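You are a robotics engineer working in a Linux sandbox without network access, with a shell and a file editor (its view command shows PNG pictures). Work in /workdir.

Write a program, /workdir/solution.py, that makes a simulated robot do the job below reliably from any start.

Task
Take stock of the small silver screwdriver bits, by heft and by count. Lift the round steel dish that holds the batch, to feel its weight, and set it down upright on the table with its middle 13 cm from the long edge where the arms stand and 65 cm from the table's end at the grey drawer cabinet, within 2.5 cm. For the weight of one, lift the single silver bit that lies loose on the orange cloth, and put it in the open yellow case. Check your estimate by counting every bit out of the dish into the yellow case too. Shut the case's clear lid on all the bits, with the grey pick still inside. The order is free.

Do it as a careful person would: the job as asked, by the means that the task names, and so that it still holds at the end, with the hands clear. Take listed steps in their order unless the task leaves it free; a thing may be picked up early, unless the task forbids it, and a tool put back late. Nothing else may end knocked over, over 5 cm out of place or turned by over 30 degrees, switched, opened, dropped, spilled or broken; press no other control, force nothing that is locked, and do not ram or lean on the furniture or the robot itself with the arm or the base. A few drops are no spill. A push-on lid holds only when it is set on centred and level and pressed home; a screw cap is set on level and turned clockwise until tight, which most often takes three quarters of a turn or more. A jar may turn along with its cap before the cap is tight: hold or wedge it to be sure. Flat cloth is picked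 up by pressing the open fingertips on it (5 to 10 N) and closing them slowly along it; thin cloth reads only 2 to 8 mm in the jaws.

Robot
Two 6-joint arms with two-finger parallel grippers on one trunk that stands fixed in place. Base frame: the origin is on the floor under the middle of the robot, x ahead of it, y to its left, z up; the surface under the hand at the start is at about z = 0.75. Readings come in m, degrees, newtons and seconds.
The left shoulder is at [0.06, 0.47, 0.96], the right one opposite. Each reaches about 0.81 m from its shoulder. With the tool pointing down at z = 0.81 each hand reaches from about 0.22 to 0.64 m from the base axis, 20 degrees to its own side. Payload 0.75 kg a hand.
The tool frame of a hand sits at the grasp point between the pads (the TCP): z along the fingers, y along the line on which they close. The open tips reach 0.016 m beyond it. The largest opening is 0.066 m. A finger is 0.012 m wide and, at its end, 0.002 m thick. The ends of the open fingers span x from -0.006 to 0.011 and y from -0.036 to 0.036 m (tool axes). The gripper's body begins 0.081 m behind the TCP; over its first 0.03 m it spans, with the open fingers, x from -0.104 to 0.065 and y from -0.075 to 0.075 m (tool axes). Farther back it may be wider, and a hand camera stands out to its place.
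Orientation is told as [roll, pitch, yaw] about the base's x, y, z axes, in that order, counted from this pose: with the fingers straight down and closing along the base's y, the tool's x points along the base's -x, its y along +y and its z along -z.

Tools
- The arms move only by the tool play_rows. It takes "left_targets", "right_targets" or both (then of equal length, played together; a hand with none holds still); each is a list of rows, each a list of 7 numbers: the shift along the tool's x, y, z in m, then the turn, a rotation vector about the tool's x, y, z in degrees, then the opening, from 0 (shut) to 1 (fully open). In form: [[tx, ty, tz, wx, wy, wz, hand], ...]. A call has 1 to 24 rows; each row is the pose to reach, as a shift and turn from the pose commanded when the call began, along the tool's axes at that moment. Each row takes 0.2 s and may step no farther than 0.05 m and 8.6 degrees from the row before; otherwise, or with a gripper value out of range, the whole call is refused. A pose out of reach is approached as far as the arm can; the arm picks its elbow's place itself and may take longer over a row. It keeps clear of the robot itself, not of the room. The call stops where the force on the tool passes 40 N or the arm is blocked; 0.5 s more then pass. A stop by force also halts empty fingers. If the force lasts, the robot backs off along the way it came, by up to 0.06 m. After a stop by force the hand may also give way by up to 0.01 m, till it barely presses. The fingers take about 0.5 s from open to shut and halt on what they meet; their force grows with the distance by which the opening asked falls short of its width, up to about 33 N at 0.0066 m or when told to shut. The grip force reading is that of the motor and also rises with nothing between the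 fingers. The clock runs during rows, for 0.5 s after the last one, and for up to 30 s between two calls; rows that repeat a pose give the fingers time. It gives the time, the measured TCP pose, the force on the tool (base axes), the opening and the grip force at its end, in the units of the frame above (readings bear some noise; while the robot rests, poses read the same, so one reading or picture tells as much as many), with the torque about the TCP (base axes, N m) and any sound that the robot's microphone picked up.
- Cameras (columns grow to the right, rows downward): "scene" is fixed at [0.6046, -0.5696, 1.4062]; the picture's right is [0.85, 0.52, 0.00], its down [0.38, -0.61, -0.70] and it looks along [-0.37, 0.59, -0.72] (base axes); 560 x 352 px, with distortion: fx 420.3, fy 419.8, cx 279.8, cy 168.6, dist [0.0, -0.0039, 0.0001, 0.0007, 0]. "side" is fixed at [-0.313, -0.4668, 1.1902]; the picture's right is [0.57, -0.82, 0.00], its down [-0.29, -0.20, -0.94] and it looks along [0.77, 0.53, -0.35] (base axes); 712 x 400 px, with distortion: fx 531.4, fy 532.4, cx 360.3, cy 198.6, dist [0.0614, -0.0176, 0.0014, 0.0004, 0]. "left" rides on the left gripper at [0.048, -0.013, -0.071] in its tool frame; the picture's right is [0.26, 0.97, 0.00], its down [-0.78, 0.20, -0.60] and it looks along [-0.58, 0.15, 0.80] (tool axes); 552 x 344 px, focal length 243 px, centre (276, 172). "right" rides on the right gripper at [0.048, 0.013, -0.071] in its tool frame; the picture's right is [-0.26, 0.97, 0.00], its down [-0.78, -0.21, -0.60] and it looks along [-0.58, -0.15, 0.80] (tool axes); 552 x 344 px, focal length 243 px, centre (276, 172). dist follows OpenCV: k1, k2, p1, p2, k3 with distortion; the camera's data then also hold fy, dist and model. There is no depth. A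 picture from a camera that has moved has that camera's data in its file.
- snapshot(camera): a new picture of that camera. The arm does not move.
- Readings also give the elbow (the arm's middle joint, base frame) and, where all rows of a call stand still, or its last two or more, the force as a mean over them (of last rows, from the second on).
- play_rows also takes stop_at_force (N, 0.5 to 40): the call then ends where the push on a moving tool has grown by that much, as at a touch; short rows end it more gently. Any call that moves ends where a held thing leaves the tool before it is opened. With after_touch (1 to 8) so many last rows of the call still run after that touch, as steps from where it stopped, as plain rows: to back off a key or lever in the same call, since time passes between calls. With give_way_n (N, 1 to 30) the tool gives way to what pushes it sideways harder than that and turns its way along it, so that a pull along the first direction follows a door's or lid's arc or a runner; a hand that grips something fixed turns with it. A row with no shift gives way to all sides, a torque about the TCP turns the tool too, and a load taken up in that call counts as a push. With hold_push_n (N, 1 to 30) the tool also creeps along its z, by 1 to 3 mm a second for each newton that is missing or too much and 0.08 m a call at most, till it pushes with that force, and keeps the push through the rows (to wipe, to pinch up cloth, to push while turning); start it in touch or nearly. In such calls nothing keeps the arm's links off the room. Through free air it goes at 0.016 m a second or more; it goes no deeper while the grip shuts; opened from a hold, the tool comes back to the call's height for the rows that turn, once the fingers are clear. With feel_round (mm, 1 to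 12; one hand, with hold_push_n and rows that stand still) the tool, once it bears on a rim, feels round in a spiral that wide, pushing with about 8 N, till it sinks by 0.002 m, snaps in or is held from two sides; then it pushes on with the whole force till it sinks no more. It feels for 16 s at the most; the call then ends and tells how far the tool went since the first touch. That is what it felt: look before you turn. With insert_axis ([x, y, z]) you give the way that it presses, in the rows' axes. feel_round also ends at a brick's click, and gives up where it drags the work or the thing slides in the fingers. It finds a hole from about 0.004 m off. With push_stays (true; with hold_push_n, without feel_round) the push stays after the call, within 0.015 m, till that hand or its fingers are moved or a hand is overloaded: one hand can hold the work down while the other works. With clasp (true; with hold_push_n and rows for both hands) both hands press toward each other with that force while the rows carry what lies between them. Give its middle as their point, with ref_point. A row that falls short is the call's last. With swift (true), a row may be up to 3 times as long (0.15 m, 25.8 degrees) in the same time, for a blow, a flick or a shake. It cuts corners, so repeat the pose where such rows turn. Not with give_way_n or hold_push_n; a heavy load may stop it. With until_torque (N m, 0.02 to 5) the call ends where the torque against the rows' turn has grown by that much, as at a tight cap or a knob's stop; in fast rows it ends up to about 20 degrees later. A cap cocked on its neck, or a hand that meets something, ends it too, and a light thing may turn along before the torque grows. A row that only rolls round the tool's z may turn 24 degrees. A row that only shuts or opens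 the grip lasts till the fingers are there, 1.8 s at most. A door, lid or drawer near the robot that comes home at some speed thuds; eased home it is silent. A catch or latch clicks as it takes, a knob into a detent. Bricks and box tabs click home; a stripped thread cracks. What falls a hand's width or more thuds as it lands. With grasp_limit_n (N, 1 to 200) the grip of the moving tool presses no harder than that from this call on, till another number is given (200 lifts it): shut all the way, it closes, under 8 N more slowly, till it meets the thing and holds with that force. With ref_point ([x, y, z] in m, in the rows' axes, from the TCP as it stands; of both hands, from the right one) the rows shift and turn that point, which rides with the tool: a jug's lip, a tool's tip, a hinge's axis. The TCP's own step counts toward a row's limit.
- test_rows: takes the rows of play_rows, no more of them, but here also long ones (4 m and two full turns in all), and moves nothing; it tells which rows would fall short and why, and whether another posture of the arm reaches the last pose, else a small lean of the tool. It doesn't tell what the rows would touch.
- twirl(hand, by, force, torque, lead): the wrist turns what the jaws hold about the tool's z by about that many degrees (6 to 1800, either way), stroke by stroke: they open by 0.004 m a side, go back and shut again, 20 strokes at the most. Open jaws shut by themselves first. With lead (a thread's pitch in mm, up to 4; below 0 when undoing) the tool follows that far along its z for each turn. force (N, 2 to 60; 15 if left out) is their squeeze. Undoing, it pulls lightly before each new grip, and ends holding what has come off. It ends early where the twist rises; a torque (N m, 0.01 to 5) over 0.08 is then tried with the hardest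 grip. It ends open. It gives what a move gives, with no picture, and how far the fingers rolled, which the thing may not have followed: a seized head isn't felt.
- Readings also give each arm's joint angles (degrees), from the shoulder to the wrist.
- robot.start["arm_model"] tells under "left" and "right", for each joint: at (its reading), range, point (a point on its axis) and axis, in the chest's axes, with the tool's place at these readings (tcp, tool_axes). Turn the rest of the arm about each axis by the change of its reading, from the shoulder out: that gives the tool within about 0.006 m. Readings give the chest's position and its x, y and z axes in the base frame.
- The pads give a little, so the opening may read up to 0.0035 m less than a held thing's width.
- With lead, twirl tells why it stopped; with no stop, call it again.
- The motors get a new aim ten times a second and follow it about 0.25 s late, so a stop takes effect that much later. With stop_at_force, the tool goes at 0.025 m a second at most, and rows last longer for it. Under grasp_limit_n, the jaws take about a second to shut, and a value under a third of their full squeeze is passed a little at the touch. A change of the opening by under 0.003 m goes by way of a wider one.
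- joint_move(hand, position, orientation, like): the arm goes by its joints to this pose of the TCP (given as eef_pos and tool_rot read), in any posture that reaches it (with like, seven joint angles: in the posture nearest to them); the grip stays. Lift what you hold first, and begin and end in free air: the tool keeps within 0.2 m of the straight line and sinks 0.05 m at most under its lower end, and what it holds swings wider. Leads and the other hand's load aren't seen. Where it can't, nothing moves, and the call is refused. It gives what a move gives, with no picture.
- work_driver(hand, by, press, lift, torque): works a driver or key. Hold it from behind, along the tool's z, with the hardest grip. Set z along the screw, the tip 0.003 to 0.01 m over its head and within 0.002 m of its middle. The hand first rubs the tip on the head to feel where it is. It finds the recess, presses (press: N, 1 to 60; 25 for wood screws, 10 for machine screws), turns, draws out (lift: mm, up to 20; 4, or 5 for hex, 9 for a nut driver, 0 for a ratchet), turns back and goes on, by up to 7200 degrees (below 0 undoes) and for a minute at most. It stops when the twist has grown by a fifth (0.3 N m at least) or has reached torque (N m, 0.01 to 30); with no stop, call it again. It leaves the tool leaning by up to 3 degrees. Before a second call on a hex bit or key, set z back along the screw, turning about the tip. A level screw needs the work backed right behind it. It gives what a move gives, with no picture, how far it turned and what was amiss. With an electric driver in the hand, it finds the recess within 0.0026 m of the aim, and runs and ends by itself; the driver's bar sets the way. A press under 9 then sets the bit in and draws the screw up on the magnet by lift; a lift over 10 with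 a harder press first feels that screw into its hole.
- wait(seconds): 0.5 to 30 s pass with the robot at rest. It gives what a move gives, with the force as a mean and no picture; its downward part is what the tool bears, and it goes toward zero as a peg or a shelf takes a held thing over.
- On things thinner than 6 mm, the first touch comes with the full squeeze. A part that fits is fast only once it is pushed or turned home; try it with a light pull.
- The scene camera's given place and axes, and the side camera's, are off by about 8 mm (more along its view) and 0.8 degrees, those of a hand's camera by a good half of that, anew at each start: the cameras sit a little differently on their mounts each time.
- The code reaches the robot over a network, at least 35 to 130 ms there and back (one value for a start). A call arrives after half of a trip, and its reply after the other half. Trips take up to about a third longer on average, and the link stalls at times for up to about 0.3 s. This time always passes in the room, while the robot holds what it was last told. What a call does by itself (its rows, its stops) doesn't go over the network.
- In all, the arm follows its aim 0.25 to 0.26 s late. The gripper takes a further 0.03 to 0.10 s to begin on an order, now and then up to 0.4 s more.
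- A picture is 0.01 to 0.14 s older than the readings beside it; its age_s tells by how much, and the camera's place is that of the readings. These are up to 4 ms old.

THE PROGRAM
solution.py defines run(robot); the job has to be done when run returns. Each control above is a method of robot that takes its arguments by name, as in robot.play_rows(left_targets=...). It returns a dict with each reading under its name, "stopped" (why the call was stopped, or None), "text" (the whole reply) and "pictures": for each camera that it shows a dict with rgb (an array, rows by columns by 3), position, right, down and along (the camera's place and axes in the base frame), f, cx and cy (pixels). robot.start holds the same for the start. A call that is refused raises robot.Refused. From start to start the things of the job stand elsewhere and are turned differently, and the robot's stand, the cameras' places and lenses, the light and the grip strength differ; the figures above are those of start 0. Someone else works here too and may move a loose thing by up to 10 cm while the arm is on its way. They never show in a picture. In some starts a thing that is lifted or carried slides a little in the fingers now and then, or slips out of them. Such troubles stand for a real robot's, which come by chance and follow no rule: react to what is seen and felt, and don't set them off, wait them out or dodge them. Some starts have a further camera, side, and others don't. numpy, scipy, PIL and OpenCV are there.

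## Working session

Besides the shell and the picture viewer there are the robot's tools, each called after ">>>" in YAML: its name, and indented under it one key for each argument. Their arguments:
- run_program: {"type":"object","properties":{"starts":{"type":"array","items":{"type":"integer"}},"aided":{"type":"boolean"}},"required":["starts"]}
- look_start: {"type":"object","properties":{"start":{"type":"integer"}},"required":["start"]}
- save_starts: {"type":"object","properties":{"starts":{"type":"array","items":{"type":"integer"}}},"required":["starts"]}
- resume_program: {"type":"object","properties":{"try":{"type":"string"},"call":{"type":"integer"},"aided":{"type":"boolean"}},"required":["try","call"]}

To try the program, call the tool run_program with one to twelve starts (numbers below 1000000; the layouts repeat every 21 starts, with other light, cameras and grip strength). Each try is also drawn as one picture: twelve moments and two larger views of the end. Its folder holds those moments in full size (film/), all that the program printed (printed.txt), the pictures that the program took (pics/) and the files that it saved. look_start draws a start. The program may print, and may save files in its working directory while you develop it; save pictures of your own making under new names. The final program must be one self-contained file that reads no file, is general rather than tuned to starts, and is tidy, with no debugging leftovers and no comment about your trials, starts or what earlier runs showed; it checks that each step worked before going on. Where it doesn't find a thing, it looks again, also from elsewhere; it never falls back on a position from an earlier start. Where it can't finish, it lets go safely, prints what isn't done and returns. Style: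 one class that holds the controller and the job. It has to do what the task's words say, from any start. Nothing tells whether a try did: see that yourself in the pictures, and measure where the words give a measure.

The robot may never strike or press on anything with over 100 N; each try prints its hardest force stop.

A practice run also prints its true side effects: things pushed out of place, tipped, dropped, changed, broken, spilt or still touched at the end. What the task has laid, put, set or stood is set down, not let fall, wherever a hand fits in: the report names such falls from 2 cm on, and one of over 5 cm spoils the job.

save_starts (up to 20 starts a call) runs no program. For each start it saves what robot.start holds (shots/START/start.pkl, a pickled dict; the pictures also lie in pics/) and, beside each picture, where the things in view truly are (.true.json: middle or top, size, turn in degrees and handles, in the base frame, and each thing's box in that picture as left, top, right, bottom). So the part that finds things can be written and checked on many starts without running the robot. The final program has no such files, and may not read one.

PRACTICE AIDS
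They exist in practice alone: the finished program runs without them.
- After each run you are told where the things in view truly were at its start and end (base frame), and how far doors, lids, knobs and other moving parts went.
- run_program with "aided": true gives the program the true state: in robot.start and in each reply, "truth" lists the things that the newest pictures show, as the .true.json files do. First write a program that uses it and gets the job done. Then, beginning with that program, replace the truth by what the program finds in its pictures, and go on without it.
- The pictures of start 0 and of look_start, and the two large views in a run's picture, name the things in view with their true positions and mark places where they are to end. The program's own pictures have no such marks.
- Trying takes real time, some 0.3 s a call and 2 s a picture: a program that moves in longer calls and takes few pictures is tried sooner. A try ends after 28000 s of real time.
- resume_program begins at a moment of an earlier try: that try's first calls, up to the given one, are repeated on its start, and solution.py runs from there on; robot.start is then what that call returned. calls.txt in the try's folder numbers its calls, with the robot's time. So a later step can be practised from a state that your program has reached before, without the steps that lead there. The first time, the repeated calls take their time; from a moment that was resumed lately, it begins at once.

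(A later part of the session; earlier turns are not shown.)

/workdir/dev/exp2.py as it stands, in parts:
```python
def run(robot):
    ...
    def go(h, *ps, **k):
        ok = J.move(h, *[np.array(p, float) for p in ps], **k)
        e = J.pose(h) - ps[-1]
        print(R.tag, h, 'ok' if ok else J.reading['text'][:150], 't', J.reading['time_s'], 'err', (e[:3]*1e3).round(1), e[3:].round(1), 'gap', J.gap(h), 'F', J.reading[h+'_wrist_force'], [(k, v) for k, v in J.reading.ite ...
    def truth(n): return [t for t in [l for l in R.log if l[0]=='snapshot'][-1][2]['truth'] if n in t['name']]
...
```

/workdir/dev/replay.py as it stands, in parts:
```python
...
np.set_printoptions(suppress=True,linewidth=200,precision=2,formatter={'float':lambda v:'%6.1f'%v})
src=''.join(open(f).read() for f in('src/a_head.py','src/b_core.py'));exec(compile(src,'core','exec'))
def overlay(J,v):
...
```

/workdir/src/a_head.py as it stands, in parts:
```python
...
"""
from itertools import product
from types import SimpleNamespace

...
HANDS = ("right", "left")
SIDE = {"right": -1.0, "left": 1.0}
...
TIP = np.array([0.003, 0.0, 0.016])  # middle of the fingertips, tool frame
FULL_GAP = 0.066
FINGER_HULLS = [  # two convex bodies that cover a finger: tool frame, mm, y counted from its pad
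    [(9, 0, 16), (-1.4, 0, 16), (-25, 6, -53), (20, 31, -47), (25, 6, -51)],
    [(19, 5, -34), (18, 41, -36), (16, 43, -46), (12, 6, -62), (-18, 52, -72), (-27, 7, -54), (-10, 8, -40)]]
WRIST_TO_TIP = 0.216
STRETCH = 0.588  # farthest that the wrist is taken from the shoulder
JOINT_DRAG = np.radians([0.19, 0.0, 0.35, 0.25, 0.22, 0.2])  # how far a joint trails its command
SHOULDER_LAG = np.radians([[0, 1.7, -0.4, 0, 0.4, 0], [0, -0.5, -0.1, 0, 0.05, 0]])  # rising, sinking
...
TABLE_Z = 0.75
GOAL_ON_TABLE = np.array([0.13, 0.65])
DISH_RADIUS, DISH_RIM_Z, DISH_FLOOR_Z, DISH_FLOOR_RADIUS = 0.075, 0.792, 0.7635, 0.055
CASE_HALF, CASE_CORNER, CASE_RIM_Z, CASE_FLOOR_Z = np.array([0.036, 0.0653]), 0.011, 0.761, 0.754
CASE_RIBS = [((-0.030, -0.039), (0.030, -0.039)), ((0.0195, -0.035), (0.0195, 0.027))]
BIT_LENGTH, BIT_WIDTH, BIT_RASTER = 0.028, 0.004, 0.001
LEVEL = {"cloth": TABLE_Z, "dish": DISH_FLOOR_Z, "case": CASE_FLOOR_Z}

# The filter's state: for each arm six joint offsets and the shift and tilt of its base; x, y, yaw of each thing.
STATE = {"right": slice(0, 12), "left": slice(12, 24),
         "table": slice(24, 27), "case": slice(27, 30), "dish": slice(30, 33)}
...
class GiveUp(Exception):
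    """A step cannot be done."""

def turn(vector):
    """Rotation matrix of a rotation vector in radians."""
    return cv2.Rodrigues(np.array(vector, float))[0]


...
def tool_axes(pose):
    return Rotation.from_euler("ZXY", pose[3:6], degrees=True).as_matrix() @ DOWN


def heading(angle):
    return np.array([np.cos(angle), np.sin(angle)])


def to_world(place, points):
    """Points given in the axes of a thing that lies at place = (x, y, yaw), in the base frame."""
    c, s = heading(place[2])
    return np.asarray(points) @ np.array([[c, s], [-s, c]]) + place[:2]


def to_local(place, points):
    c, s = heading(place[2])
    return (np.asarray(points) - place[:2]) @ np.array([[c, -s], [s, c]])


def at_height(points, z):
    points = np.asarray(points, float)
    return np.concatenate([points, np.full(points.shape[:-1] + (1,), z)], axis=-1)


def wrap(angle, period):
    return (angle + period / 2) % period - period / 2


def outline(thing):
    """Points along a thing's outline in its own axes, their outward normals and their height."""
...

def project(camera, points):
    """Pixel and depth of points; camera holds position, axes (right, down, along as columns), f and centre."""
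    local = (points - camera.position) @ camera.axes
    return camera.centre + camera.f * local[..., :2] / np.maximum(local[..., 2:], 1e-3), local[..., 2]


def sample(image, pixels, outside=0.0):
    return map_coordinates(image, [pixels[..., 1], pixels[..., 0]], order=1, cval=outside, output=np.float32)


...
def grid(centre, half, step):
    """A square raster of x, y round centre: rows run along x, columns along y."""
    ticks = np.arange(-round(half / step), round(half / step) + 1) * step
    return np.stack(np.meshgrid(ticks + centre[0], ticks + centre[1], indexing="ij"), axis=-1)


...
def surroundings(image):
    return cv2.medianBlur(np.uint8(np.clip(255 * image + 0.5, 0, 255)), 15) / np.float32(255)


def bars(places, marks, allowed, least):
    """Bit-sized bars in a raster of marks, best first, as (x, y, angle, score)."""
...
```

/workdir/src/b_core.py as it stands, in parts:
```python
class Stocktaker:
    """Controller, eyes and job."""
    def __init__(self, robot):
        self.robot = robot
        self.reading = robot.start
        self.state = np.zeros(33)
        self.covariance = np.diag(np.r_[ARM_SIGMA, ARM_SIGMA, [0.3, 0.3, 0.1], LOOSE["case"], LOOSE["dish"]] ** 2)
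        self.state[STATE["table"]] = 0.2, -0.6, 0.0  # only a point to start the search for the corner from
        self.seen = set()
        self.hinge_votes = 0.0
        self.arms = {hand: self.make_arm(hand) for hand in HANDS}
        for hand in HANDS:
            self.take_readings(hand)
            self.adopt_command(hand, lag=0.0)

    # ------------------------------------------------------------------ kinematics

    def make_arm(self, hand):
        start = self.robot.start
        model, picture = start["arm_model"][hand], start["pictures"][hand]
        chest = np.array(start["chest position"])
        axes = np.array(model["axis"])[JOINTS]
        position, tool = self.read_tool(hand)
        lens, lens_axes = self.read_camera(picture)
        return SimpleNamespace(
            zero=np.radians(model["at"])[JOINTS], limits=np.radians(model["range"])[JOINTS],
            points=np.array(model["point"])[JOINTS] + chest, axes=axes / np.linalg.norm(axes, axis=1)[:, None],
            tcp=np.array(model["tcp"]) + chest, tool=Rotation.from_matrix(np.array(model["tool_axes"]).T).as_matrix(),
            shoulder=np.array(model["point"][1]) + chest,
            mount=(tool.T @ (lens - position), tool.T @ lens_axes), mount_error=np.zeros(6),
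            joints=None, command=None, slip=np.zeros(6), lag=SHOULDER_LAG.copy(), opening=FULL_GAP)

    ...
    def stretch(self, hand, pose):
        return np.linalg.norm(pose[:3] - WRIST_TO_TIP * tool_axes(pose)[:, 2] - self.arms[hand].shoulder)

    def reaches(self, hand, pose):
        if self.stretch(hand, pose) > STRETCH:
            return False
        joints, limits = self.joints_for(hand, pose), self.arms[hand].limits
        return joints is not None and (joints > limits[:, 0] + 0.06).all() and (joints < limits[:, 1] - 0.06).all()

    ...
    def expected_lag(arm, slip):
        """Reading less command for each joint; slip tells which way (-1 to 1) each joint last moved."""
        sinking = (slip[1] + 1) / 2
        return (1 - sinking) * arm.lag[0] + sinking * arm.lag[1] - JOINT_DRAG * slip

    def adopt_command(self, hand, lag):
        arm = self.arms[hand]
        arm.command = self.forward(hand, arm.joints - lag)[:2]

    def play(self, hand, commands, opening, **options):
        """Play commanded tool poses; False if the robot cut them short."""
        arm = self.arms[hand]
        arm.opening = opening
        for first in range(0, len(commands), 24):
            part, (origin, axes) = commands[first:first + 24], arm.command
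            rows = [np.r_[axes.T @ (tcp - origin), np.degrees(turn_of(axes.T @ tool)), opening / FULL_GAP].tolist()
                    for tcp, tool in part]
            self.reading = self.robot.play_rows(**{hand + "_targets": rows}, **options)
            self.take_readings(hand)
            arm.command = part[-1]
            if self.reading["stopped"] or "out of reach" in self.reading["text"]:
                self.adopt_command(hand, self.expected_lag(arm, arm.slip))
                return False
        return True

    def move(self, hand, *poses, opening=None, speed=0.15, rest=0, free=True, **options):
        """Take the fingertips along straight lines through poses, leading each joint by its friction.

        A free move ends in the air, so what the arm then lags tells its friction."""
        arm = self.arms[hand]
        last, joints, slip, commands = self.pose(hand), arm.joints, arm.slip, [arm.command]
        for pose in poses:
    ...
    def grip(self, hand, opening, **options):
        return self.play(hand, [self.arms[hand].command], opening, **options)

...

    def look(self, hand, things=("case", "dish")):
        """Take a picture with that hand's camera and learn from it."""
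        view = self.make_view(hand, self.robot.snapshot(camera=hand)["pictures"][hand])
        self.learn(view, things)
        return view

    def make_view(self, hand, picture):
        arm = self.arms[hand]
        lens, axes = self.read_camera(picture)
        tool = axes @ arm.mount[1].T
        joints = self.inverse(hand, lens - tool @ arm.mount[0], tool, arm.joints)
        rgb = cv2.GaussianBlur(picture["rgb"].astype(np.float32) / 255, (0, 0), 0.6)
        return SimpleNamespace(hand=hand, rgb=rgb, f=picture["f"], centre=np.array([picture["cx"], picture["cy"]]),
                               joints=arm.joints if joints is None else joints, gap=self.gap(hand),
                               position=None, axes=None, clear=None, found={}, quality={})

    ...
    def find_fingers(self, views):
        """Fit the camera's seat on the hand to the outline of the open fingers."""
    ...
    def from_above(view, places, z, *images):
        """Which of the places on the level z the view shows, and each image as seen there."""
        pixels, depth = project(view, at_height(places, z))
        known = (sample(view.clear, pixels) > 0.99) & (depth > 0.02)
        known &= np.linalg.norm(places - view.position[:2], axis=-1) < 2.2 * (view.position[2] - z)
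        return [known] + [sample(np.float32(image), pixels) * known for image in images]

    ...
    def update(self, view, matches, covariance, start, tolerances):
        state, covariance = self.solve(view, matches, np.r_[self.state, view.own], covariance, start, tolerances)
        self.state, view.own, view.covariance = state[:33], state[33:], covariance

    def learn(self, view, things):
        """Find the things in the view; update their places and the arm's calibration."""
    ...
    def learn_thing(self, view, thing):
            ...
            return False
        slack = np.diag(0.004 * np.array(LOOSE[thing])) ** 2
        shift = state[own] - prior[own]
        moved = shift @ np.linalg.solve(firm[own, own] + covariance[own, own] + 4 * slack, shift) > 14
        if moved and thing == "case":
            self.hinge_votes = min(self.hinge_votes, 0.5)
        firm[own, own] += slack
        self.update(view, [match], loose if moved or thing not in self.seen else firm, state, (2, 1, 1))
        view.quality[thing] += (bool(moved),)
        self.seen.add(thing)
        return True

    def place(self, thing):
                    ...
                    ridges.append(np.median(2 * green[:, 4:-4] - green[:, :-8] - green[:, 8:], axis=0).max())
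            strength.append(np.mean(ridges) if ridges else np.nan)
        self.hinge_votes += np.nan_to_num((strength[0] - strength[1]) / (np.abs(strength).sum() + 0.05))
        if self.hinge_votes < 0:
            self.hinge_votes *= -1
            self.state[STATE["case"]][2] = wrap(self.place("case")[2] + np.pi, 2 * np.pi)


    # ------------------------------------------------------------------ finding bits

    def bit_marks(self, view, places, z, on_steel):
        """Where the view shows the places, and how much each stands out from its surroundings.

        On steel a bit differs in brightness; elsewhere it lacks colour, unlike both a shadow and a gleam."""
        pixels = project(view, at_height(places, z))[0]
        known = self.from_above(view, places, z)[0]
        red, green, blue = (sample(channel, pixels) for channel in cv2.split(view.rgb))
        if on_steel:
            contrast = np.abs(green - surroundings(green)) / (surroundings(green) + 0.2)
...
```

View /workdir/view/a.png

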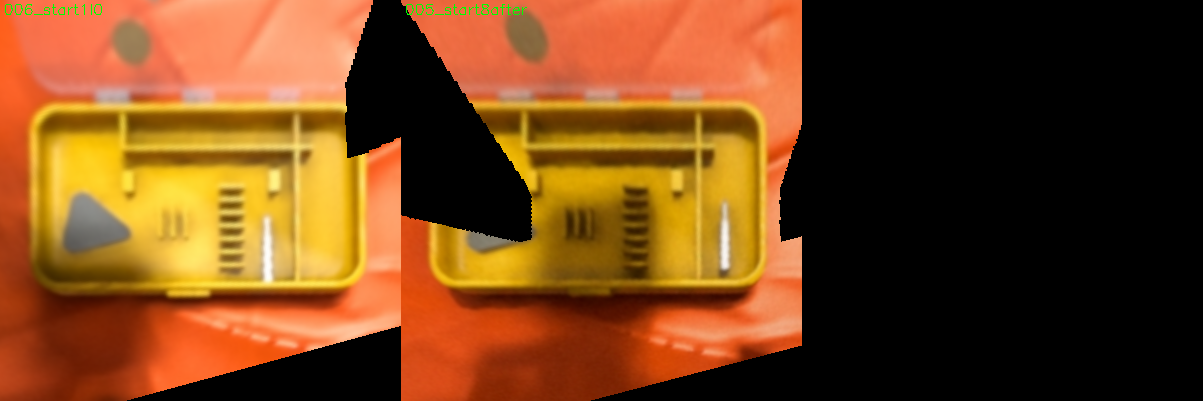

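```bash
cd /workdir && python3 - <<'E'
import re
a=open('src/a_head.py').read()
a=a.replace("from itertools import product\n","from itertools import combinations, product\n")
a=a.replace('''STRETCH = 0.588''','''PLATE_X, PLATE_Z = 0.185, 0.835  # front edge and top of the plate that bears the arms
PARKED = {hand: np.array([0.29, 0.42 * SIDE[hand], 1.0, 0, 0, 25]) for hand in HANDS}
STRETCH = 0.588''')
a=a.replace('''CASE_HALF, CASE_CORNER,''','''DISH_SLANT = 25.0
CASE_HALF, CASE_CORNER,''',1)
a=a.replace('''BIT_LENGTH, BIT_WIDTH, BIT_RASTER''','''CASE_SLOTS = np.array([(-8, -28), (-11, -54), (11, -47.5), (-9, 20), (-11, -47), (11, -55)]) / 1000
HINGE, LID_LENGTH, LID_DEPTH, LID_OPEN = np.array([0.0375, 0.759]), 0.074, 0.012, 125.0  # u, z; m; m; degrees
BIT_LENGTH, BIT_WIDTH, BIT_RASTER''',1)
a=a.replace('''# The filter's state''','''# The work.
PICK_GAP, RIM_GAP, EMPTY_GAP = 0.018, 0.03, 0.0012
RIM_DEPTH, HEFT_LIFT, CARRY_LIFT = 0.02, 0.06, 0.042
TRAVEL_LEVELS = (0.803, 0.835, 0.87, 0.92)
GOAL_SLACK = 0.009
UP = np.array([0, 0, 1.0, 0, 0, 0])

# The filter's state''')
a=a.replace('''def turn(vector):''','''class Slipped(Exception):
    """What the fingers held has left them."""


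def turn(vector):''')
a=a.replace('''def project(camera, points):''','''def hand_points(pose, gap):
    """Points on the fingers and on the gripper's body."""
    finger = np.vstack([np.linspace(*ends, 6) for hull in FINGER_HULLS for ends in combinations(hull, 2)]) / 1000
    finger += [0, gap / 2, 0]
    body = list(product(np.linspace(-0.104, 0.065, 6), np.linspace(-0.075, 0.075, 6), [-0.081]))
    return pose[:3] + (np.vstack([finger, finger * [1, -1, 1], body]) - TIP) @ tool_axes(pose).T


def dish_points(centre, lift):
    """Points on the bottom and the rim of the dish, lifted off the table."""
    circle = outline("dish")[1]
    return np.vstack([at_height(centre + radius * circle, z + lift) for radius, z in
                      ((0.02, TABLE_Z), (0.04, TABLE_Z), (0.06, TABLE_Z), (DISH_RADIUS, DISH_RIM_Z))])


def rim_pose(hand, centre, azimuth, depth, lift=0.0):
    """Fingertips astride the dish's wall on the side of azimuth, that deep below the rim along the wall."""
    outward, downward = depth * heading(np.radians(DISH_SLANT))[::-1]
    return np.r_[centre + heading(np.radians(azimuth)) * (DISH_RADIUS - 0.001 - outward), DISH_RIM_Z - downward + lift,
                 azimuth - 90 * SIDE[hand], -DISH_SLANT * SIDE[hand], 0]


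def lid_push(angle):
    """u and z of the shut fingertips that hold the lid at this angle.

    While the lid leans back, the finger's flank bears on its free edge and rises, so as not to shove the case."""
    cos, sin = heading(np.radians(angle))
    face = HINGE + LID_DEPTH * np.array([sin, cos]) + [0.006, 0]
    if angle < 85:
        return face + np.interp(angle, [0, 85], [0.048, 0.064]) * np.array([-cos, sin])
    overlap = np.interp(angle, [85, LID_OPEN], [0.010, 0.043])
    return face + LID_LENGTH * np.array([-cos, sin]) + overlap * np.array([0.173, -1])


def project(camera, points):''')
open('src/a_head.py','w').write(a)

b=open('src/b_core.py').read()
b=b.replace('''        self.hinge_votes = 0.0
        self.arms''','''        self.hinge_votes = 0.0
        self.busy = set(HANDS)  # hands that are not parked
        self.clicked = False  # the lid's latch has been heard
        self.stowed = []  # bits seen in the case, in its axes
        self.total = 1  # bits known of, the loose one included
        self.drops = []  # where bits left the fingers unasked
        self.misses = []  # where the fingers found no bit
        self.arms''')
b=b.replace("lag=SHOULDER_LAG.copy(), opening=FULL_GAP)","lag=SHOULDER_LAG.copy(), opening=FULL_GAP,\n            taken_at=None)")
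b=b.replace('''            arm.command = part[-1]
            if self.reading["stopped"] or "out of reach" in self.reading["text"]:
                self.adopt_command(hand, self.expected_lag(arm, arm.slip))
                return False
        return True
''','''            arm.command = part[-1]
            self.clicked |= "click" in str(self.reading.get("heard"))
            cut_short = self.reading["stopped"] or "out of reach" in self.reading["text"]
            if cut_short:
                self.adopt_command(hand, self.expected_lag(arm, arm.slip))
            if arm.taken_at is not None and self.gap(hand) < EMPTY_GAP:
                arm.taken_at = None
                raise Slipped
            if cut_short:
                return False
        return True
''')
b=b.replace('''    def look(self, hand, things=("case", "dish")):
        """Take a picture with that hand's camera and learn from it."""
        view = self.make_view(hand, self.robot.snapshot(camera=hand)["pictures"][hand])
        self.learn(view, things)
        return view
''','''    def picture(self, hand):
        return self.make_view(hand, self.robot.snapshot(camera=hand)["pictures"][hand])

    def look(self, hand, table=False):
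        """Take a picture with that hand's camera and learn from it; under its lid the case has another outline."""
        view = self.picture(hand)
        self.learn(view, ["table"] * table + ["case"] * (not self.clicked) + ["dish"])
        return view
''')
b=b.replace("found={}, quality={})","found={}, moved=set(), quality={})")
b=b.replace('''        view.quality[thing] += (bool(moved),)
''','''        view.quality[thing] += (bool(moved),)
        if moved:
            view.moved.add(thing)
''')
i=b.index("\n\n    # ------------------------------------------------------------------ finding bits")
b=b[:i].rstrip('\n')+'\n'
open('src/b_core.py','w').write(b)
E
cat > src/c_bits.py <<'E'

    # ------------------------------------------------------------------ finding bits

    def bit_marks(self, view, places, ground):
        """Where the view shows the places, and how much each stands out from its surroundings.

        On steel a bit differs in brightness; elsewhere it lacks colour, unlike both a shadow and a gleam."""
        z = LEVEL[ground] + BIT_WIDTH / 2
        pixels = project(view, at_height(places, z))[0]
        known = self.from_above(view, places, z)[0]
        red, green, blue = (sample(channel, pixels) for channel in cv2.split(view.rgb))
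        if ground == "dish":
            contrast = np.abs(green - surroundings(green)) / (surroundings(green) + 0.2)
            return known, known * contrast / (contrast + 0.1)
        chroma, saturation = red - blue, (red - blue) / (red + 0.02)
        left = np.maximum(chroma / (surroundings(chroma) + 0.01), saturation / (surroundings(saturation) + 0.01))
        silvery = (surroundings(saturation) > 0.3) & (blue > surroundings(blue) + 0.02)
        return known, known * np.clip(1 - left, 0, 1) * silvery

    def bits_in_dish(self, views):
        """Bits on the dish's floor, from views of it as it now stands."""
        offsets = grid((0, 0), 0.07, BIT_RASTER)
        radius = np.linalg.norm(offsets, axis=-1)
        known, marks = np.sum([self.bit_marks(view, offsets + view.found["dish"][:2], "dish") for view in views], 0)
        marks, rings = marks / np.maximum(known, 1), np.round(radius / BIT_RASTER)
        for ring in np.unique(rings[(known > 0) & (radius > DISH_FLOOR_RADIUS - 0.012)]):
            marks[rings == ring] -= np.median(marks[(rings == ring) & (known > 0)])
        marks = np.maximum(marks, 0) * (radius < DISH_FLOOR_RADIUS)
        return bars(offsets + self.place("dish")[:2], marks, radius < DISH_FLOOR_RADIUS - 0.003, 0.09)

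    def bits_in_case(self, views):
        """Bits in the case, in its own axes, from views of it as it now stands."""
        offsets = grid((0, 0), 0.085, BIT_RASTER)
        known, marks = np.sum([self.bit_marks(view, to_world(view.found["case"], offsets), "case") for view in views], 0)
        marks *= offsets[..., 0] < CASE_HALF[0] - 0.003
        return bars(offsets, marks / np.maximum(known, 1), (np.abs(offsets) < CASE_HALF - 0.003).all(-1), 0.15)

    def bits_on_cloth(self, view, centre, half):
        """Bits that lie on the cloth within half of centre."""
        places = grid(centre, half + BIT_LENGTH, BIT_RASTER)
        known, cloth = self.from_above(view, places, TABLE_Z, view.masks["cloth"] | view.masks["yellow"])
        allowed = known & (cv2.blur(cloth, (25, 25)) > 0.6 * cv2.blur(np.float32(known), (25, 25)))
        allowed &= (np.abs(places - centre[:2]) < half).all(-1) & (to_local(self.place("table"), places) > 0.008).all(-1)
        allowed &= (np.abs(to_local(self.place("case"), places) - [0.01, 0]) > CASE_HALF + [0.01, 0]).any(-1)
        return bars(places, self.bit_marks(view, places, "cloth")[1], allowed, 0.15)
E
cat > src/d_job.py <<'E'

    # ------------------------------------------------------------------ finding a way

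    def bearing(self, hand, point):
        x, y = point[:2] - self.arms[hand].shoulder[:2]
        return np.degrees(np.arctan2(y, x))

    def distance(self, hand, *points):
        return max(np.linalg.norm(point[:2] - self.arms[hand].shoulder[:2]) for point in points)

    def hand_for(self, *points):
        return min(HANDS, key=lambda hand: self.distance(hand, *points))

    def leaned(self, hand, pose, roll_only=False):
        """The pose, with the fingers leaned away from the shoulder as little as the arm's length asks."""
        ahead, aside = heading(np.radians(self.bearing(hand, pose) - pose[3]))
        step = np.r_[0, 0, 0, 0, (np.sign(aside), 0) if roll_only else (aside, -ahead)]
        return pose + step * next((lean for lean in range(40) if self.stretch(hand, pose + lean * step) <= STRETCH), 0)

    def over_case(self, hand, u, v, z, roll_only=False):
        case = self.place("case")
        return self.leaned(hand, np.r_[to_world(case, [u, v]), z, np.degrees(case[2]), 0, 0], roll_only)

    def room(self, points, dish=None):
        """How far points keep from the robot's plate, the case, its open lid and, if dish is 1, the outside of
        the dish's wall or, if it is -1, its inside."""
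        z = points[:, 2]
        u, v = to_local(self.place("case"), points[:, :2]).T
        beyond = [(points[:, 0] - PLATE_X, z - PLATE_Z),
                  (np.abs(u) - CASE_HALF[0], np.abs(v) - CASE_HALF[1], z - CASE_RIM_Z - LID_DEPTH * self.clicked)]
        if not self.clicked:
            beyond.append((np.abs(u - 0.064) - 0.028, np.abs(v) - CASE_HALF[1], z - 0.821))
        if dish:
            wall = DISH_RADIUS - (DISH_RIM_Z - z) * np.tan(np.radians(DISH_SLANT))
            beyond.append((dish * (np.linalg.norm(points[:, :2] - self.place("dish")[:2], axis=1) - wall),
                           z - DISH_RIM_Z))
        return min(np.max(sides, axis=0).min() for sides in beyond)

    def travel(self, hand, goal, opening=None):
        """Go to a pose on the lowest level that clears everything, with the other hand out of the way."""
        for other in self.busy - {hand}:
            self.park(other)
        self.busy.add(hand)
        gap = self.arms[hand].opening if opening is None else opening
        for _ in range(2):
            for level in TRAVEL_LEVELS:
                first, last = (pose + UP * max(level - pose[2], 0) for pose in (self.pose(hand), goal))
                count = max(np.linalg.norm((last - first)[:3]) / 0.029, np.linalg.norm((last - first)[3:]) / 6.8)
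                route = [self.leaned(hand, pose) for pose in np.linspace(first, last, int(count) + 2)]
                if min(self.room(hand_points(pose, gap), dish=1) for pose in route) > 0.005:
                    break
            if self.move(hand, *route, goal, opening=gap, rest=1):
                return
        raise GiveUp(f"the {hand} arm is blocked")

    def park(self, hand):
        self.busy.discard(hand)
        if self.pose(hand)[2] < TRAVEL_LEVELS[-1]:
            self.move(hand, self.leaned(hand, np.r_[self.pose(hand)[:2], TRAVEL_LEVELS[-1], self.pose(hand)[3:]]))
        self.move(hand, PARKED[hand], opening=FULL_GAP, rest=1)

    # ------------------------------------------------------------------ looking round

    def survey(self):
        """Find the table's corner, the case and the dish."""
        first = {hand: self.make_view(hand, self.robot.start["pictures"][hand]) for hand in HANDS}
        for hand in sorted(HANDS, key=lambda hand: -SIDE[hand]):
            self.park(hand)
        for hand in HANDS:
            view = self.picture(hand)
            self.find_fingers([first[hand], view])
            self.learn(view, ["table", "case", "dish"])
        lookouts = [(0.29, -0.15, 25), (0.29, 0.12, 25), (0.29, -0.45, 12), (0.25, -0.3, 25), (0.34, -0.2, 5),
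                    (0.34, 0.03, 5), (0.34, 0.25, 5), (0.25, -0.52, 20), (0.25, 0.25, 25), (0.44, -0.15, 5),
                    (0.44, 0.15, 5)]
        for done, (x, y, pitch) in enumerate(lookouts):
            if done >= 2 and len(self.seen) == 4:
                break
            hand = self.hand_for(np.array([x, y]))
            self.travel(hand, self.leaned(hand, np.array([x, y, 0.99, 0, 0, pitch])))
            self.look(hand, table=True)
        if not self.seen >= {"case", "dish"}:
            raise GiveUp("the case or the dish is nowhere to be seen")

    def look_at(self, hand, point, swing, z):
        """A view of a point on the table from a little before it, swung round it by so many degrees."""
        yaw = self.bearing(hand, point) + swing
        self.travel(hand, self.leaned(hand, np.r_[point[:2] - 0.07 * heading(np.radians(yaw)), z, yaw, 0, 0]), FULL_GAP)
        return self.look(hand)

    def spots_round(self, point):
        """Places on the table to look at, nearest to the point first, each with the hand to do it."""
        spots = [np.array(spot) for spot in product((0.28, 0.39, 0.5), np.arange(-0.42, 0.43, 0.12))]
        spots = [spot for spot in spots if self.distance(self.hand_for(spot), spot) < 0.66]
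        for spot in sorted(spots, key=lambda spot: np.linalg.norm(spot - point[:2])):
            near = [hand for hand in self.busy if self.distance(hand, spot) < 0.66]
            yield (near or [self.hand_for(spot)])[0], spot

    def find(self, thing):
        for hand, spot in self.spots_round(self.place(thing)):
            if thing in self.look_at(hand, spot, 0, 0.93).found:
                return
        raise GiveUp(f"the {thing} is nowhere to be seen")

    def inspect(self, hand, thing):
        """Three close views of the thing as it now stands, from different sides; they also calibrate the arm."""
        views = []
        sense = np.sign(self.pose(hand)[3] - self.bearing(hand, self.place(thing))) or 1.0
        for swing, z in 2 * [(45, 0.865), (0, 0.85), (-45, 0.845), (-22, 0.87), (22, 0.85)]:
            view = self.look_at(hand, self.place(thing), sense * swing, z)
            if thing in view.found:
                views = [view] + views * (thing not in view.moved)
            elif not views:
                self.find(thing)
            if len(views) == 3:
                return views
        raise GiveUp(f"the {thing} cannot be made out")

    # ------------------------------------------------------------------ holding and weighing

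    def take(self, hand, widest):
        """Shut the fingers; True if they hold something no wider than that."""
        self.grip(hand, 0.0)
        if EMPTY_GAP < self.gap(hand) < widest:
            self.arms[hand].taken_at = self.pose(hand)[2]
        return self.arms[hand].taken_at is not None

    def release(self, hand, opening):
        self.arms[hand].taken_at = None
        self.grip(hand, opening)

    def load(self, hand, pose):
        """The weight on the hand at a pose; the mean of rising and sinking cancels most of the joints' friction."""
        loads = []
        for stop in (pose, pose - 0.012 * UP):
            self.move(hand, stop, speed=0.05, rest=3, free=False)
            loads.append(-self.reading[hand + "_wrist_force"][2])
        return np.mean(loads)

    def let_go(self):
        """Set down what a hand still holds, and take both hands away."""
        for hand in list(self.busy):
            arm, pose = self.arms[hand], self.pose(hand)
            if arm.taken_at is not None:
                level, arm.taken_at = arm.taken_at, None
                self.move(hand, pose + UP * (level - pose[2]), speed=0.04, free=False, stop_at_force=15)
                self.release(hand, PICK_GAP)
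            self.park(hand)

    # ------------------------------------------------------------------ the bits

    def pick_pose(self, hand, bit, ground):
        """Fingertips on either side of the bit, shifted across it where a wall is near."""
        bearing, across, options = self.bearing(hand, bit), heading(bit[2] + np.pi / 2), []
        for half_turn, shift in product((0, -180, 180), (0, 0.002, -0.002, 0.004, -0.004, 0.0055, -0.0055)):
            swing = wrap(np.degrees(bit[2]) - bearing, 180) + half_turn
            pose = self.leaned(hand, np.r_[bit[:2] + shift * across, LEVEL[ground] - 0.003, bearing + swing, 0, 0])
            if self.reaches(hand, pose):
                room = self.room(hand_points(pose + 0.004 * UP, PICK_GAP), dish=-1 if ground == "dish" else 1)
                options.append((min(room, 0.003) - 0.3 * abs(shift) - 1e-5 * abs(swing), pose))
        return max(options, key=lambda option: option[0])[1] if options else None

    def pick(self, hand, bit, ground, views=()):
        """Hover over a bit, look again and take it; views are those that showed it in the dish."""
        for _ in range(4):
            pose = self.pick_pose(hand, bit, ground)
            if pose is None:
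                return False
            self.travel(hand, self.leaned(hand, pose + 0.042 * UP), FULL_GAP)
            view = self.look(hand)
            if ground == "dish":
                if "dish" in view.moved:
                    return False
                bits = self.bits_in_dish(views + [view] * ("dish" in view.found))
            elif ground == "case":
                bits = [np.r_[to_world(self.place("case"), bit[:2]), bit[2] + self.place("case")[2]]
                        for bit in self.bits_in_case(views)]
            else:
                bits = self.bits_on_cloth(view, bit, 0.04)
            if not bits:
                return False
            last, bit = bit, min(bits, key=lambda other: np.linalg.norm(other[:2] - bit[:2]))
            if np.linalg.norm(bit[:2] - last[:2]) < 0.012 and abs(wrap(bit[2] - last[2], np.pi)) < 0.3:
                break
        pose = self.pick_pose(hand, bit, ground)
        if pose is None:
            return False
        self.move(hand, pose + 0.018 * UP, opening=PICK_GAP, speed=0.06, rest=1)
        self.move(hand, pose, speed=0.03, rest=1, free=False)
        if not self.take(hand, 0.009):
            self.release(hand, 0.012)
            self.misses.append(bit[:2])
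        self.move(hand, self.leaned(hand, pose + UP * (TRAVEL_LEVELS[0] - pose[2])), speed=0.06)
        return self.arms[hand].taken_at is not None

    def put_in_case(self, hand):
        """Lay the held bit in a free place of the case."""
        slot = max(CASE_SLOTS, key=lambda slot: min([1] + [np.abs(to_local(bit, slot) / [0.016, 0.005]).max()
                                                           for bit in self.stowed]))
        for z in (0.803, 0.79, 0.84, 0.79, 0.87, 0.79):
            self.travel(hand, self.over_case(hand, *slot, z))
            view = self.look(hand)
            if z < 0.8 and "case" in view.found and "case" not in view.moved:
                break
        else:
            raise GiveUp("the case is not under the hand")
        self.move(hand, self.over_case(hand, *slot, CASE_FLOOR_Z + 0.012), speed=0.05, rest=1)
        self.move(hand, self.over_case(hand, *slot, CASE_FLOOR_Z + 0.001), speed=0.03, rest=1, free=False)
        self.release(hand, self.gap(hand) + 0.006)
        self.move(hand, self.over_case(hand, *slot, TRAVEL_LEVELS[0]), speed=0.06)

    def ferry(self, hand, bit, ground, views=()):
        """Take one bit to the case and count what lies there afterwards; False if no bit was lifted."""
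        try:
            if not self.pick(hand, bit, ground, views):
                return False
            self.put_in_case(hand)
        except Slipped:
            self.drops.append(self.pose(hand)[:2])
        self.stowed = self.bits_in_case(self.inspect(hand, "case"))
        return True

    def untried(self, bits):
        """The bits, less those at places where the fingers twice found nothing."""
        return [bit for bit in bits if sum(np.linalg.norm(bit[:2] - miss) < 0.008 for miss in self.misses) < 2]

    def fetch_from_cloth(self, near, looks):
        """Search the cloth round a point, in so many looks at most, and ferry the first bit that is found."""
        for done, (hand, spot) in zip(range(looks), self.spots_round(near)):
            view = self.look_at(hand, spot, 25 * (-1) ** done, 0.87)
            for bit in self.untried(self.bits_on_cloth(view, spot, 0.14))[:3]:
                if self.ferry(self.hand_for(bit, self.place("case")), bit, "cloth"):
                    return True
        return False

    def stow_loose_bit(self):
        self.inspect(self.hand_for(self.place("case")), "case")
        for _ in range(5):
            if not self.fetch_from_cloth((self.drops or [self.place("case")])[-1], 30):
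                break
            if self.stowed:
                self.drops.clear()
                return
        raise GiveUp("it was not found or not held")

    def count_out(self):
        """Ferry bits till the dish is seen empty, then gather those that were dropped or are missed."""
        for _ in range(30):
            hand = self.hand_for(self.place("dish"), self.place("case"))
            views = self.inspect(hand, "dish")
            bits = self.untried(self.bits_in_dish(views))
            self.total = max(self.total, len(self.stowed) + sum(bit[3] > 0.2 for bit in bits))
            if bits:
                self.ferry(hand, bits[0], "dish", views)
            elif self.drops:
                self.fetch_from_cloth(self.drops.pop(), 4)
            elif len(self.stowed) >= self.total or not self.fetch_from_cloth(self.place("case"), 30):
                print(f"Counted {len(self.stowed)} bits in the case, the loose one included; the dish is empty.")
                return
        raise GiveUp("the dish does not get empty")

    # ------------------------------------------------------------------ the dish

    def goal(self):
        if not self.seen >= {"edge", "end"}:
            raise GiveUp("the table's corner was not seen")
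        return to_world(self.place("table"), GOAL_ON_TABLE)

    def plan_carry(self, target):
        """Hand, side of the rim and free spot that bring the dish nearest to the target."""
        centre = self.place("dish")[:2]
        for spot in np.linspace(target, centre, int(np.linalg.norm(target - centre) / 0.01) + 2):
            if self.room(dish_points(spot, 0)) < 0 and np.linalg.norm(spot - centre) > 0.001:
                continue
            for hand in sorted(HANDS, key=lambda hand: self.distance(hand, centre, spot)):
                for azimuth in SIDE[hand] * np.array([112, 127, 97, 142, 82, 157, 67]):
                    poses = [rim_pose(hand, place, azimuth, RIM_DEPTH, lift)
                             for place in (centre, spot) for lift in (0, HEFT_LIFT)]
                    if all(self.reaches(hand, pose) and self.room(hand_points(pose, RIM_GAP)) > 0.003 for pose in poses):
                        return hand, azimuth, spot
        raise GiveUp("no hand can take the dish")

    def dish_route(self, start, end):
        """Waypoints that lead the dish past the front of the case, and the lift that clears what is in the way."""
        route = np.linspace(start, end, int(np.linalg.norm(end - start) / 0.02) + 2)
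        for point in route[1:-1]:
            while point[0] > PLATE_X + DISH_RADIUS + 0.008 and self.room(dish_points(point, 0)) < 0.005:
                point[0] -= 0.004
        clear = min(self.room(dish_points(point, CARRY_LIFT - 0.015)) for point in route) > 0
        return route, CARRY_LIFT if clear else 0.1

    def carry_dish(self, target, weigh=False):
        """Take the dish by its wall and set it down at or towards the target; False if it was not held throughout."""
        hand, azimuth, spot = self.plan_carry(target)

        def at(depth, lift=0.0, centre=None):
            return rim_pose(hand, self.place("dish")[:2] if centre is None else centre, azimuth, depth, lift)

        for depth in (-0.09, -0.03):
            self.travel(hand, at(depth), FULL_GAP)
            view = self.look(hand)
            if "dish" not in view.found or "dish" in view.moved:
                return False
        tare = self.load(hand, at(RIM_DEPTH, HEFT_LIFT)) if weigh else 0.0
        self.move(hand, at(-0.01), opening=RIM_GAP, speed=0.05)
        self.move(hand, at(RIM_DEPTH), speed=0.05, rest=1)
        held = self.take(hand, 0.008)
        try:
            if held:
                route, lift = self.dish_route(self.place("dish")[:2], spot)
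                self.move(hand, at(RIM_DEPTH, CARRY_LIFT), speed=0.05)
                if weigh:
                    print(f"The dish with its batch weighs about {self.load(hand, at(RIM_DEPTH, HEFT_LIFT)) - tare:.1f} N.")
                self.move(hand, *[at(RIM_DEPTH, lift, point) for point in route], speed=0.1)
                self.move(hand, at(RIM_DEPTH, 0.018, spot), speed=0.04, free=False)
                self.move(hand, at(RIM_DEPTH, -0.002, spot), speed=0.03, rest=1, free=False)
        except Slipped:
            held = False
        self.release(hand, 0.025)
        pose = self.pose(hand)
        self.state[STATE["dish"]][:2] += pose[:2] - at(RIM_DEPTH)[:2]
        self.covariance[STATE["dish"], STATE["dish"]] += np.diag([0.01, 0.01, 0]) ** 2
        self.move(hand, pose + at(-0.04) - at(RIM_DEPTH), speed=0.06)
        return held

    def heft_dish(self):
        """Lift the dish with its batch; it goes to its goal now unless it is handier for counting where it stands."""
        for _ in range(6):
            dish, case = self.place("dish")[:2], self.place("case")
            targets = [dish] + [self.goal()] * (self.seen >= {"edge", "end"})
            target = min(targets, key=lambda spot: self.distance(self.hand_for(spot, case), spot, case))
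            self.inspect(self.plan_carry(target)[0], "dish")
            if np.linalg.norm(self.place("dish")[:2] - dish) < 0.03 and self.carry_dish(target, weigh=True):
                return
        raise GiveUp("the dish could not be held")

    def place_dish(self):
        for _ in range(8):
            self.inspect(self.plan_carry(self.goal())[0], "dish")
            if np.linalg.norm(self.place("dish")[:2] - self.goal()) < GOAL_SLACK:
                return
            self.carry_dish(self.goal())
        raise GiveUp("the dish does not come to its place")

    # ------------------------------------------------------------------ the lid

    def shut_lid(self):
        """Sweep the lid over with the shut fingers and press on it till the latch clicks."""
        for _ in range(4):
            hand = self.hand_for(self.place("case"))
            self.inspect(hand, "case")

            def at(u, z):
                return self.over_case(hand, u, 0, z, roll_only=True)

            self.travel(hand, at(-0.02, 0.86))
            if "case" in self.look(hand).moved:
                continue
            self.travel(hand, at(0.115, 0.86), 0.0)
            self.move(hand, at(0.115, 0.767), speed=0.06)
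            angles = [131, 125, 120, 115, 110, 105, 100, 92, 85, 72, 60, 45, 30, 16, 3]
            self.move(hand, *[at(*lid_push(angle)) for angle in angles], at(-0.018, 0.776), speed=0.05, free=False)
            for z in (0.768, 0.764, 0.76):
                if not self.clicked:
                    self.move(hand, at(-0.018, z), speed=0.03, rest=1, free=False)
            self.move(hand, at(-0.025, TRAVEL_LEVELS[0]), speed=0.06)
            if self.clicked:
                return
        raise GiveUp("its latch did not click")

    # ------------------------------------------------------------------ the job

    def attempt(self, step, name):
        try:
            step()
            return True
        except (GiveUp, self.robot.Refused) as reason:
            print(f"Not done: {name} ({reason}).")
            self.let_go()
            return False

    def work(self):
        if not self.attempt(self.survey, "the whole job"):
            return
        loose = self.attempt(self.stow_loose_bit, "putting the loose bit in the case")
        self.attempt(self.heft_dish, "hefting the dish")
        if self.attempt(self.count_out, "counting the bits into the case") and loose:
            self.attempt(self.shut_lid, "shutting the lid")
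        else:
            print("Not done: shutting the lid (bits are still out).")
        self.attempt(self.place_dish, "setting the dish in its place")
        self.let_go()


def run(robot):
    Stocktaker(robot).work()
E
cat > dev/wrap.py <<'E'


# ---- development recorder ----
import pickle, time, traceback, sys, builtins
np.set_printoptions(suppress=True, linewidth=200, precision=4)
class Recorder:
    def __init__(self, robot):
        self._robot = robot; self.start = robot.start; self.Refused = robot.Refused
        self.log = [('start', {}, robot.start, '')]; self.views = []
    def __getattr__(self, name):
        def call(**kw):
            r = getattr(self._robot, name)(**kw); self.log.append((name, kw, r, stack())); return r
        return call
def stack():
    f = sys._getframe(); out = []
    while f:
        n = f.f_code.co_name
        if hasattr(Stocktaker, n) and n not in ('work', 'attempt', 'play', 'move', 'picture', 'look', 'learn'): out.append(n)
        f = f.f_back
    return '/'.join(out[::-1])
def run(robot):
    f = open('out.txt', 'w'); P = lambda *a: builtins.print(*a, file=f, flush=True)
    R = Recorder(robot); C = Stocktaker; mm = lambda v: (np.array(v) * 1e3).round(1).tolist()
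    def hook(name, after):
        orig = getattr(C, name)
        def w(self, *a, **k):
            r = orig(self, *a, **k); after(self, r, a, k); return r
        setattr(C, name, w)
    def truth(n): return [t for t in [l for l in R.log if l[0] in ('snapshot', 'start')][-1][2].get('truth', []) if n in t['name']]
    def on_learn(J, r, a, k):
        v = a[0]; s = ''
        for t, n in (('case', 'yellow'), ('dish', 'steel parts')):
            if t in v.found:
                s += f' {t} {mm(v.found[t][:2])}' + (' %.1f' % np.degrees(v.found[t][2]) if t == 'case' else '') + ' MOVED' * (t in v.moved)
                if truth(n): s += f' T{mm(truth(n)[0]["centre"][:2])}'
        P(len(R.log) - 1, stack(), v.hand[0], 'LOOK', s, getattr(v, 'quality', ''), ('table', mm(J.place('table')[:2]), round(np.degrees(J.place('table')[2]), 1), sorted(J.seen)) if 'table' in a[1] else '')
        d = {k: x for k, x in vars(v).items() if k not in ('rgb', 'masks', 'covariance', 'clear')}
        d.update(index=len(R.log) - 1, tag=stack(), all={t: J.place(t) for t in ('case', 'dish', 'table')}, mount=J.arms[v.hand].mount, mount_error=J.arms[v.hand].mount_error)
        R.views.append(d)
    def on_move(J, r, a, k):
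        h = a[0]; e = J.pose(h) - a[-1]
        P(len(R.log) - 1, stack(), h[0], 't', J.reading['time_s'], 'to', mm(a[-1][:3]), np.round(a[-1][3:]).tolist(), 'err', mm(e[:3]), 'gap', J.gap(h), 'Fz', J.reading[h + '_wrist_force'][2], '' if r else 'CUT ' + J.reading['text'][:200], J.reading.get('heard') or '')
    def on_bits(J, r, a, k): P('   BITS', stack(), [(*mm(b[:2]), round(np.degrees(b[2])), round(b[3], 2)) for b in r[:6]], 'T', [mm(t['centre']) for t in truth('driver bit')])
    hook('learn', on_learn); hook('move', on_move)
    for n in ('bits_in_dish', 'bits_in_case', 'bits_on_cloth'): hook(n, on_bits)
    hook('take', lambda J, r, a, k: P('   TAKE', r, J.gap(a[0])))
    try:
        C(R).work()
    except Exception:
        traceback.print_exc()
    finally:
        pickle.dump(R.log, open('log.pkl', 'wb')); pickle.dump(R.views, open('views.pkl', 'wb'))
E
cat > mk.sh <<'E'
#!/bin/bash
cd /workdir
if [ "$1" = final ]; then cat src/*.py > solution.py; else cat src/*.py dev/wrap.py > solution.py; fi
python3 -c "import ast;ast.parse(open('/workdir/solution.py').read())" && wc -l solution.py
E
chmod +x mk.sh; ./mk.sh
```

```text
1194 solution.py
```

>>> run_program:
  starts: [0,1]
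  aided: true

```text
start 0: the program ran to its end; ended at 282 s after 162 calls; force stops 0; side effects: none; picture: runs/008_start0/film.png
truly, at the start (base frame, m): steel parts dish middle [0.38, -0.25, 0.771], turned -90.0 degrees; orange work table top [0.69, 0.372, 0.75], turned -90.0 degrees; driver bit middle [0.316, -0.03, 0.752], turned -90.0 degrees; yellow bit case middle [0.399, -0.06, 0.756], turned -90.0 degrees; driver bit middle [0.396, -0.235, 0.766], turned -90.0 degrees; driver bit middle [0.366, -0.265, 0.766], turned -90.0 degrees; bit case lid middle [0.465, -0.06, 0.786], turned to 125.3 degrees (shut 0.0, open 180.0); plastic opening pick middle [0.393, -0.019, 0.755], turned -90.0 degrees; blue parts tray middle [0.62, -0.27, 0.759], turned -87.0 degrees
truly, at the end (base frame, m): steel parts dish middle [0.36, 0.105, 0.771], turned -99.0 degrees; orange work table top [0.69, 0.372, 0.75], turned -90.0 degrees; driver bit middle [0.316, -0.03, 0.752], turned -90.0 degrees; yellow bit case middle [0.384, -0.068, 0.756], turned -88.0 degrees; driver bit middle [0.372, -0.12, 0.756], turned -180.0 degrees; driver bit middle [0.376, -0.095, 0.756], turned -175.0 degrees; bit case lid middle [0.456, -0.066, 0.778], turned to 139.6 degrees (shut 0.0, open 180.0); blue parts tray middle [0.62, -0.27, 0.759], turned -87.0 degrees; dusting brush middle [0.644, -0.47, 0.754], turned -6.0 degrees
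truly, parts that move: bit case lid turns from 0 (shut) to 180 (open) degrees: 125.3 at the start, 125.3 to 139.6 on the way, 139.6 at the end; dryer heat switch slides from 0 (shut) to 9 (open) mm: -0 at the start, -0 to -0 on the way, -0 at the end; socket box switch turns from -12 (shut) to 12 (open) degrees: 12 at the start, 12 to 12 on the way, 12 at the end
Not done: putting the loose bit in the case (a pose is out of the arm's reach).
The dish with its batch weighs about 2.7 N.
Counted 3 bits in the case, the loose one included; the dish is empty.
Not done: shutting the lid (bits are still out).

start 1: the program ran to its end; ended at 327 s after 222 calls; force stops 1, the hardest at 40 N; side effects: bit case was pushed out of place; picture: runs/008_start1/film.png
truly, at the start (base frame, m): steel parts dish middle [0.38, -0.15, 0.771], turned -90.0 degrees; driver bit middle [0.316, 0.07, 0.752], turned -90.0 degrees; yellow bit case middle [0.399, 0.04, 0.756], turned -90.0 degrees; driver bit middle [0.396, -0.135, 0.766], turned -90.0 degrees; driver bit middle [0.366, -0.165, 0.766], turned -90.0 degrees; bit case lid middle [0.465, 0.04, 0.786], turned to 125.3 degrees (shut 0.0, open 180.0); plastic opening pick middle [0.393, 0.081, 0.755], turned -90.0 degrees; blue parts tray middle [0.62, -0.17, 0.759], turned -87.0 degrees; hair dryer cord middle [0.626, 0.208, 0.756]
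truly, at the end (base frame, m): steel parts dish middle [0.37, 0.2, 0.778], turned -86.0 degrees; orange work table top [0.69, 0.472, 0.75], turned -90.0 degrees; driver bit middle [0.414, 0.157, 0.756], turned -35.0 degrees; yellow bit case middle [0.44, 0.172, 0.756], turned -131.0 degrees; driver bit middle [0.385, 0.216, 0.773], turned -87.0 degrees; driver bit middle [0.356, 0.184, 0.773], turned -89.0 degrees; bit case lid middle [0.49, 0.129, 0.785], turned to 126.9 degrees (shut 0.0, open 180.0); plastic opening pick middle [0.46, 0.207, 0.755], turned -130.0 degrees; dusting brush middle [0.644, -0.37, 0.754], turned -6.0 degrees
truly, parts that move: bit case lid turns from 0 (shut) to 180 (open) degrees: 125.3 at the start, 125.3 to 126.9 on the way, 126.9 at the end; dryer heat switch slides from 0 (shut) to 9 (open) mm: -0 at the start, -0 to -0 on the way, -0 at the end
The dish with its batch weighs about 6.7 N.
Not done: counting the bits into the case (the dish cannot be made out).
Not done: shutting the lid (bits are still out).
Not done: setting the dish in its place (the dish cannot be made out).
```

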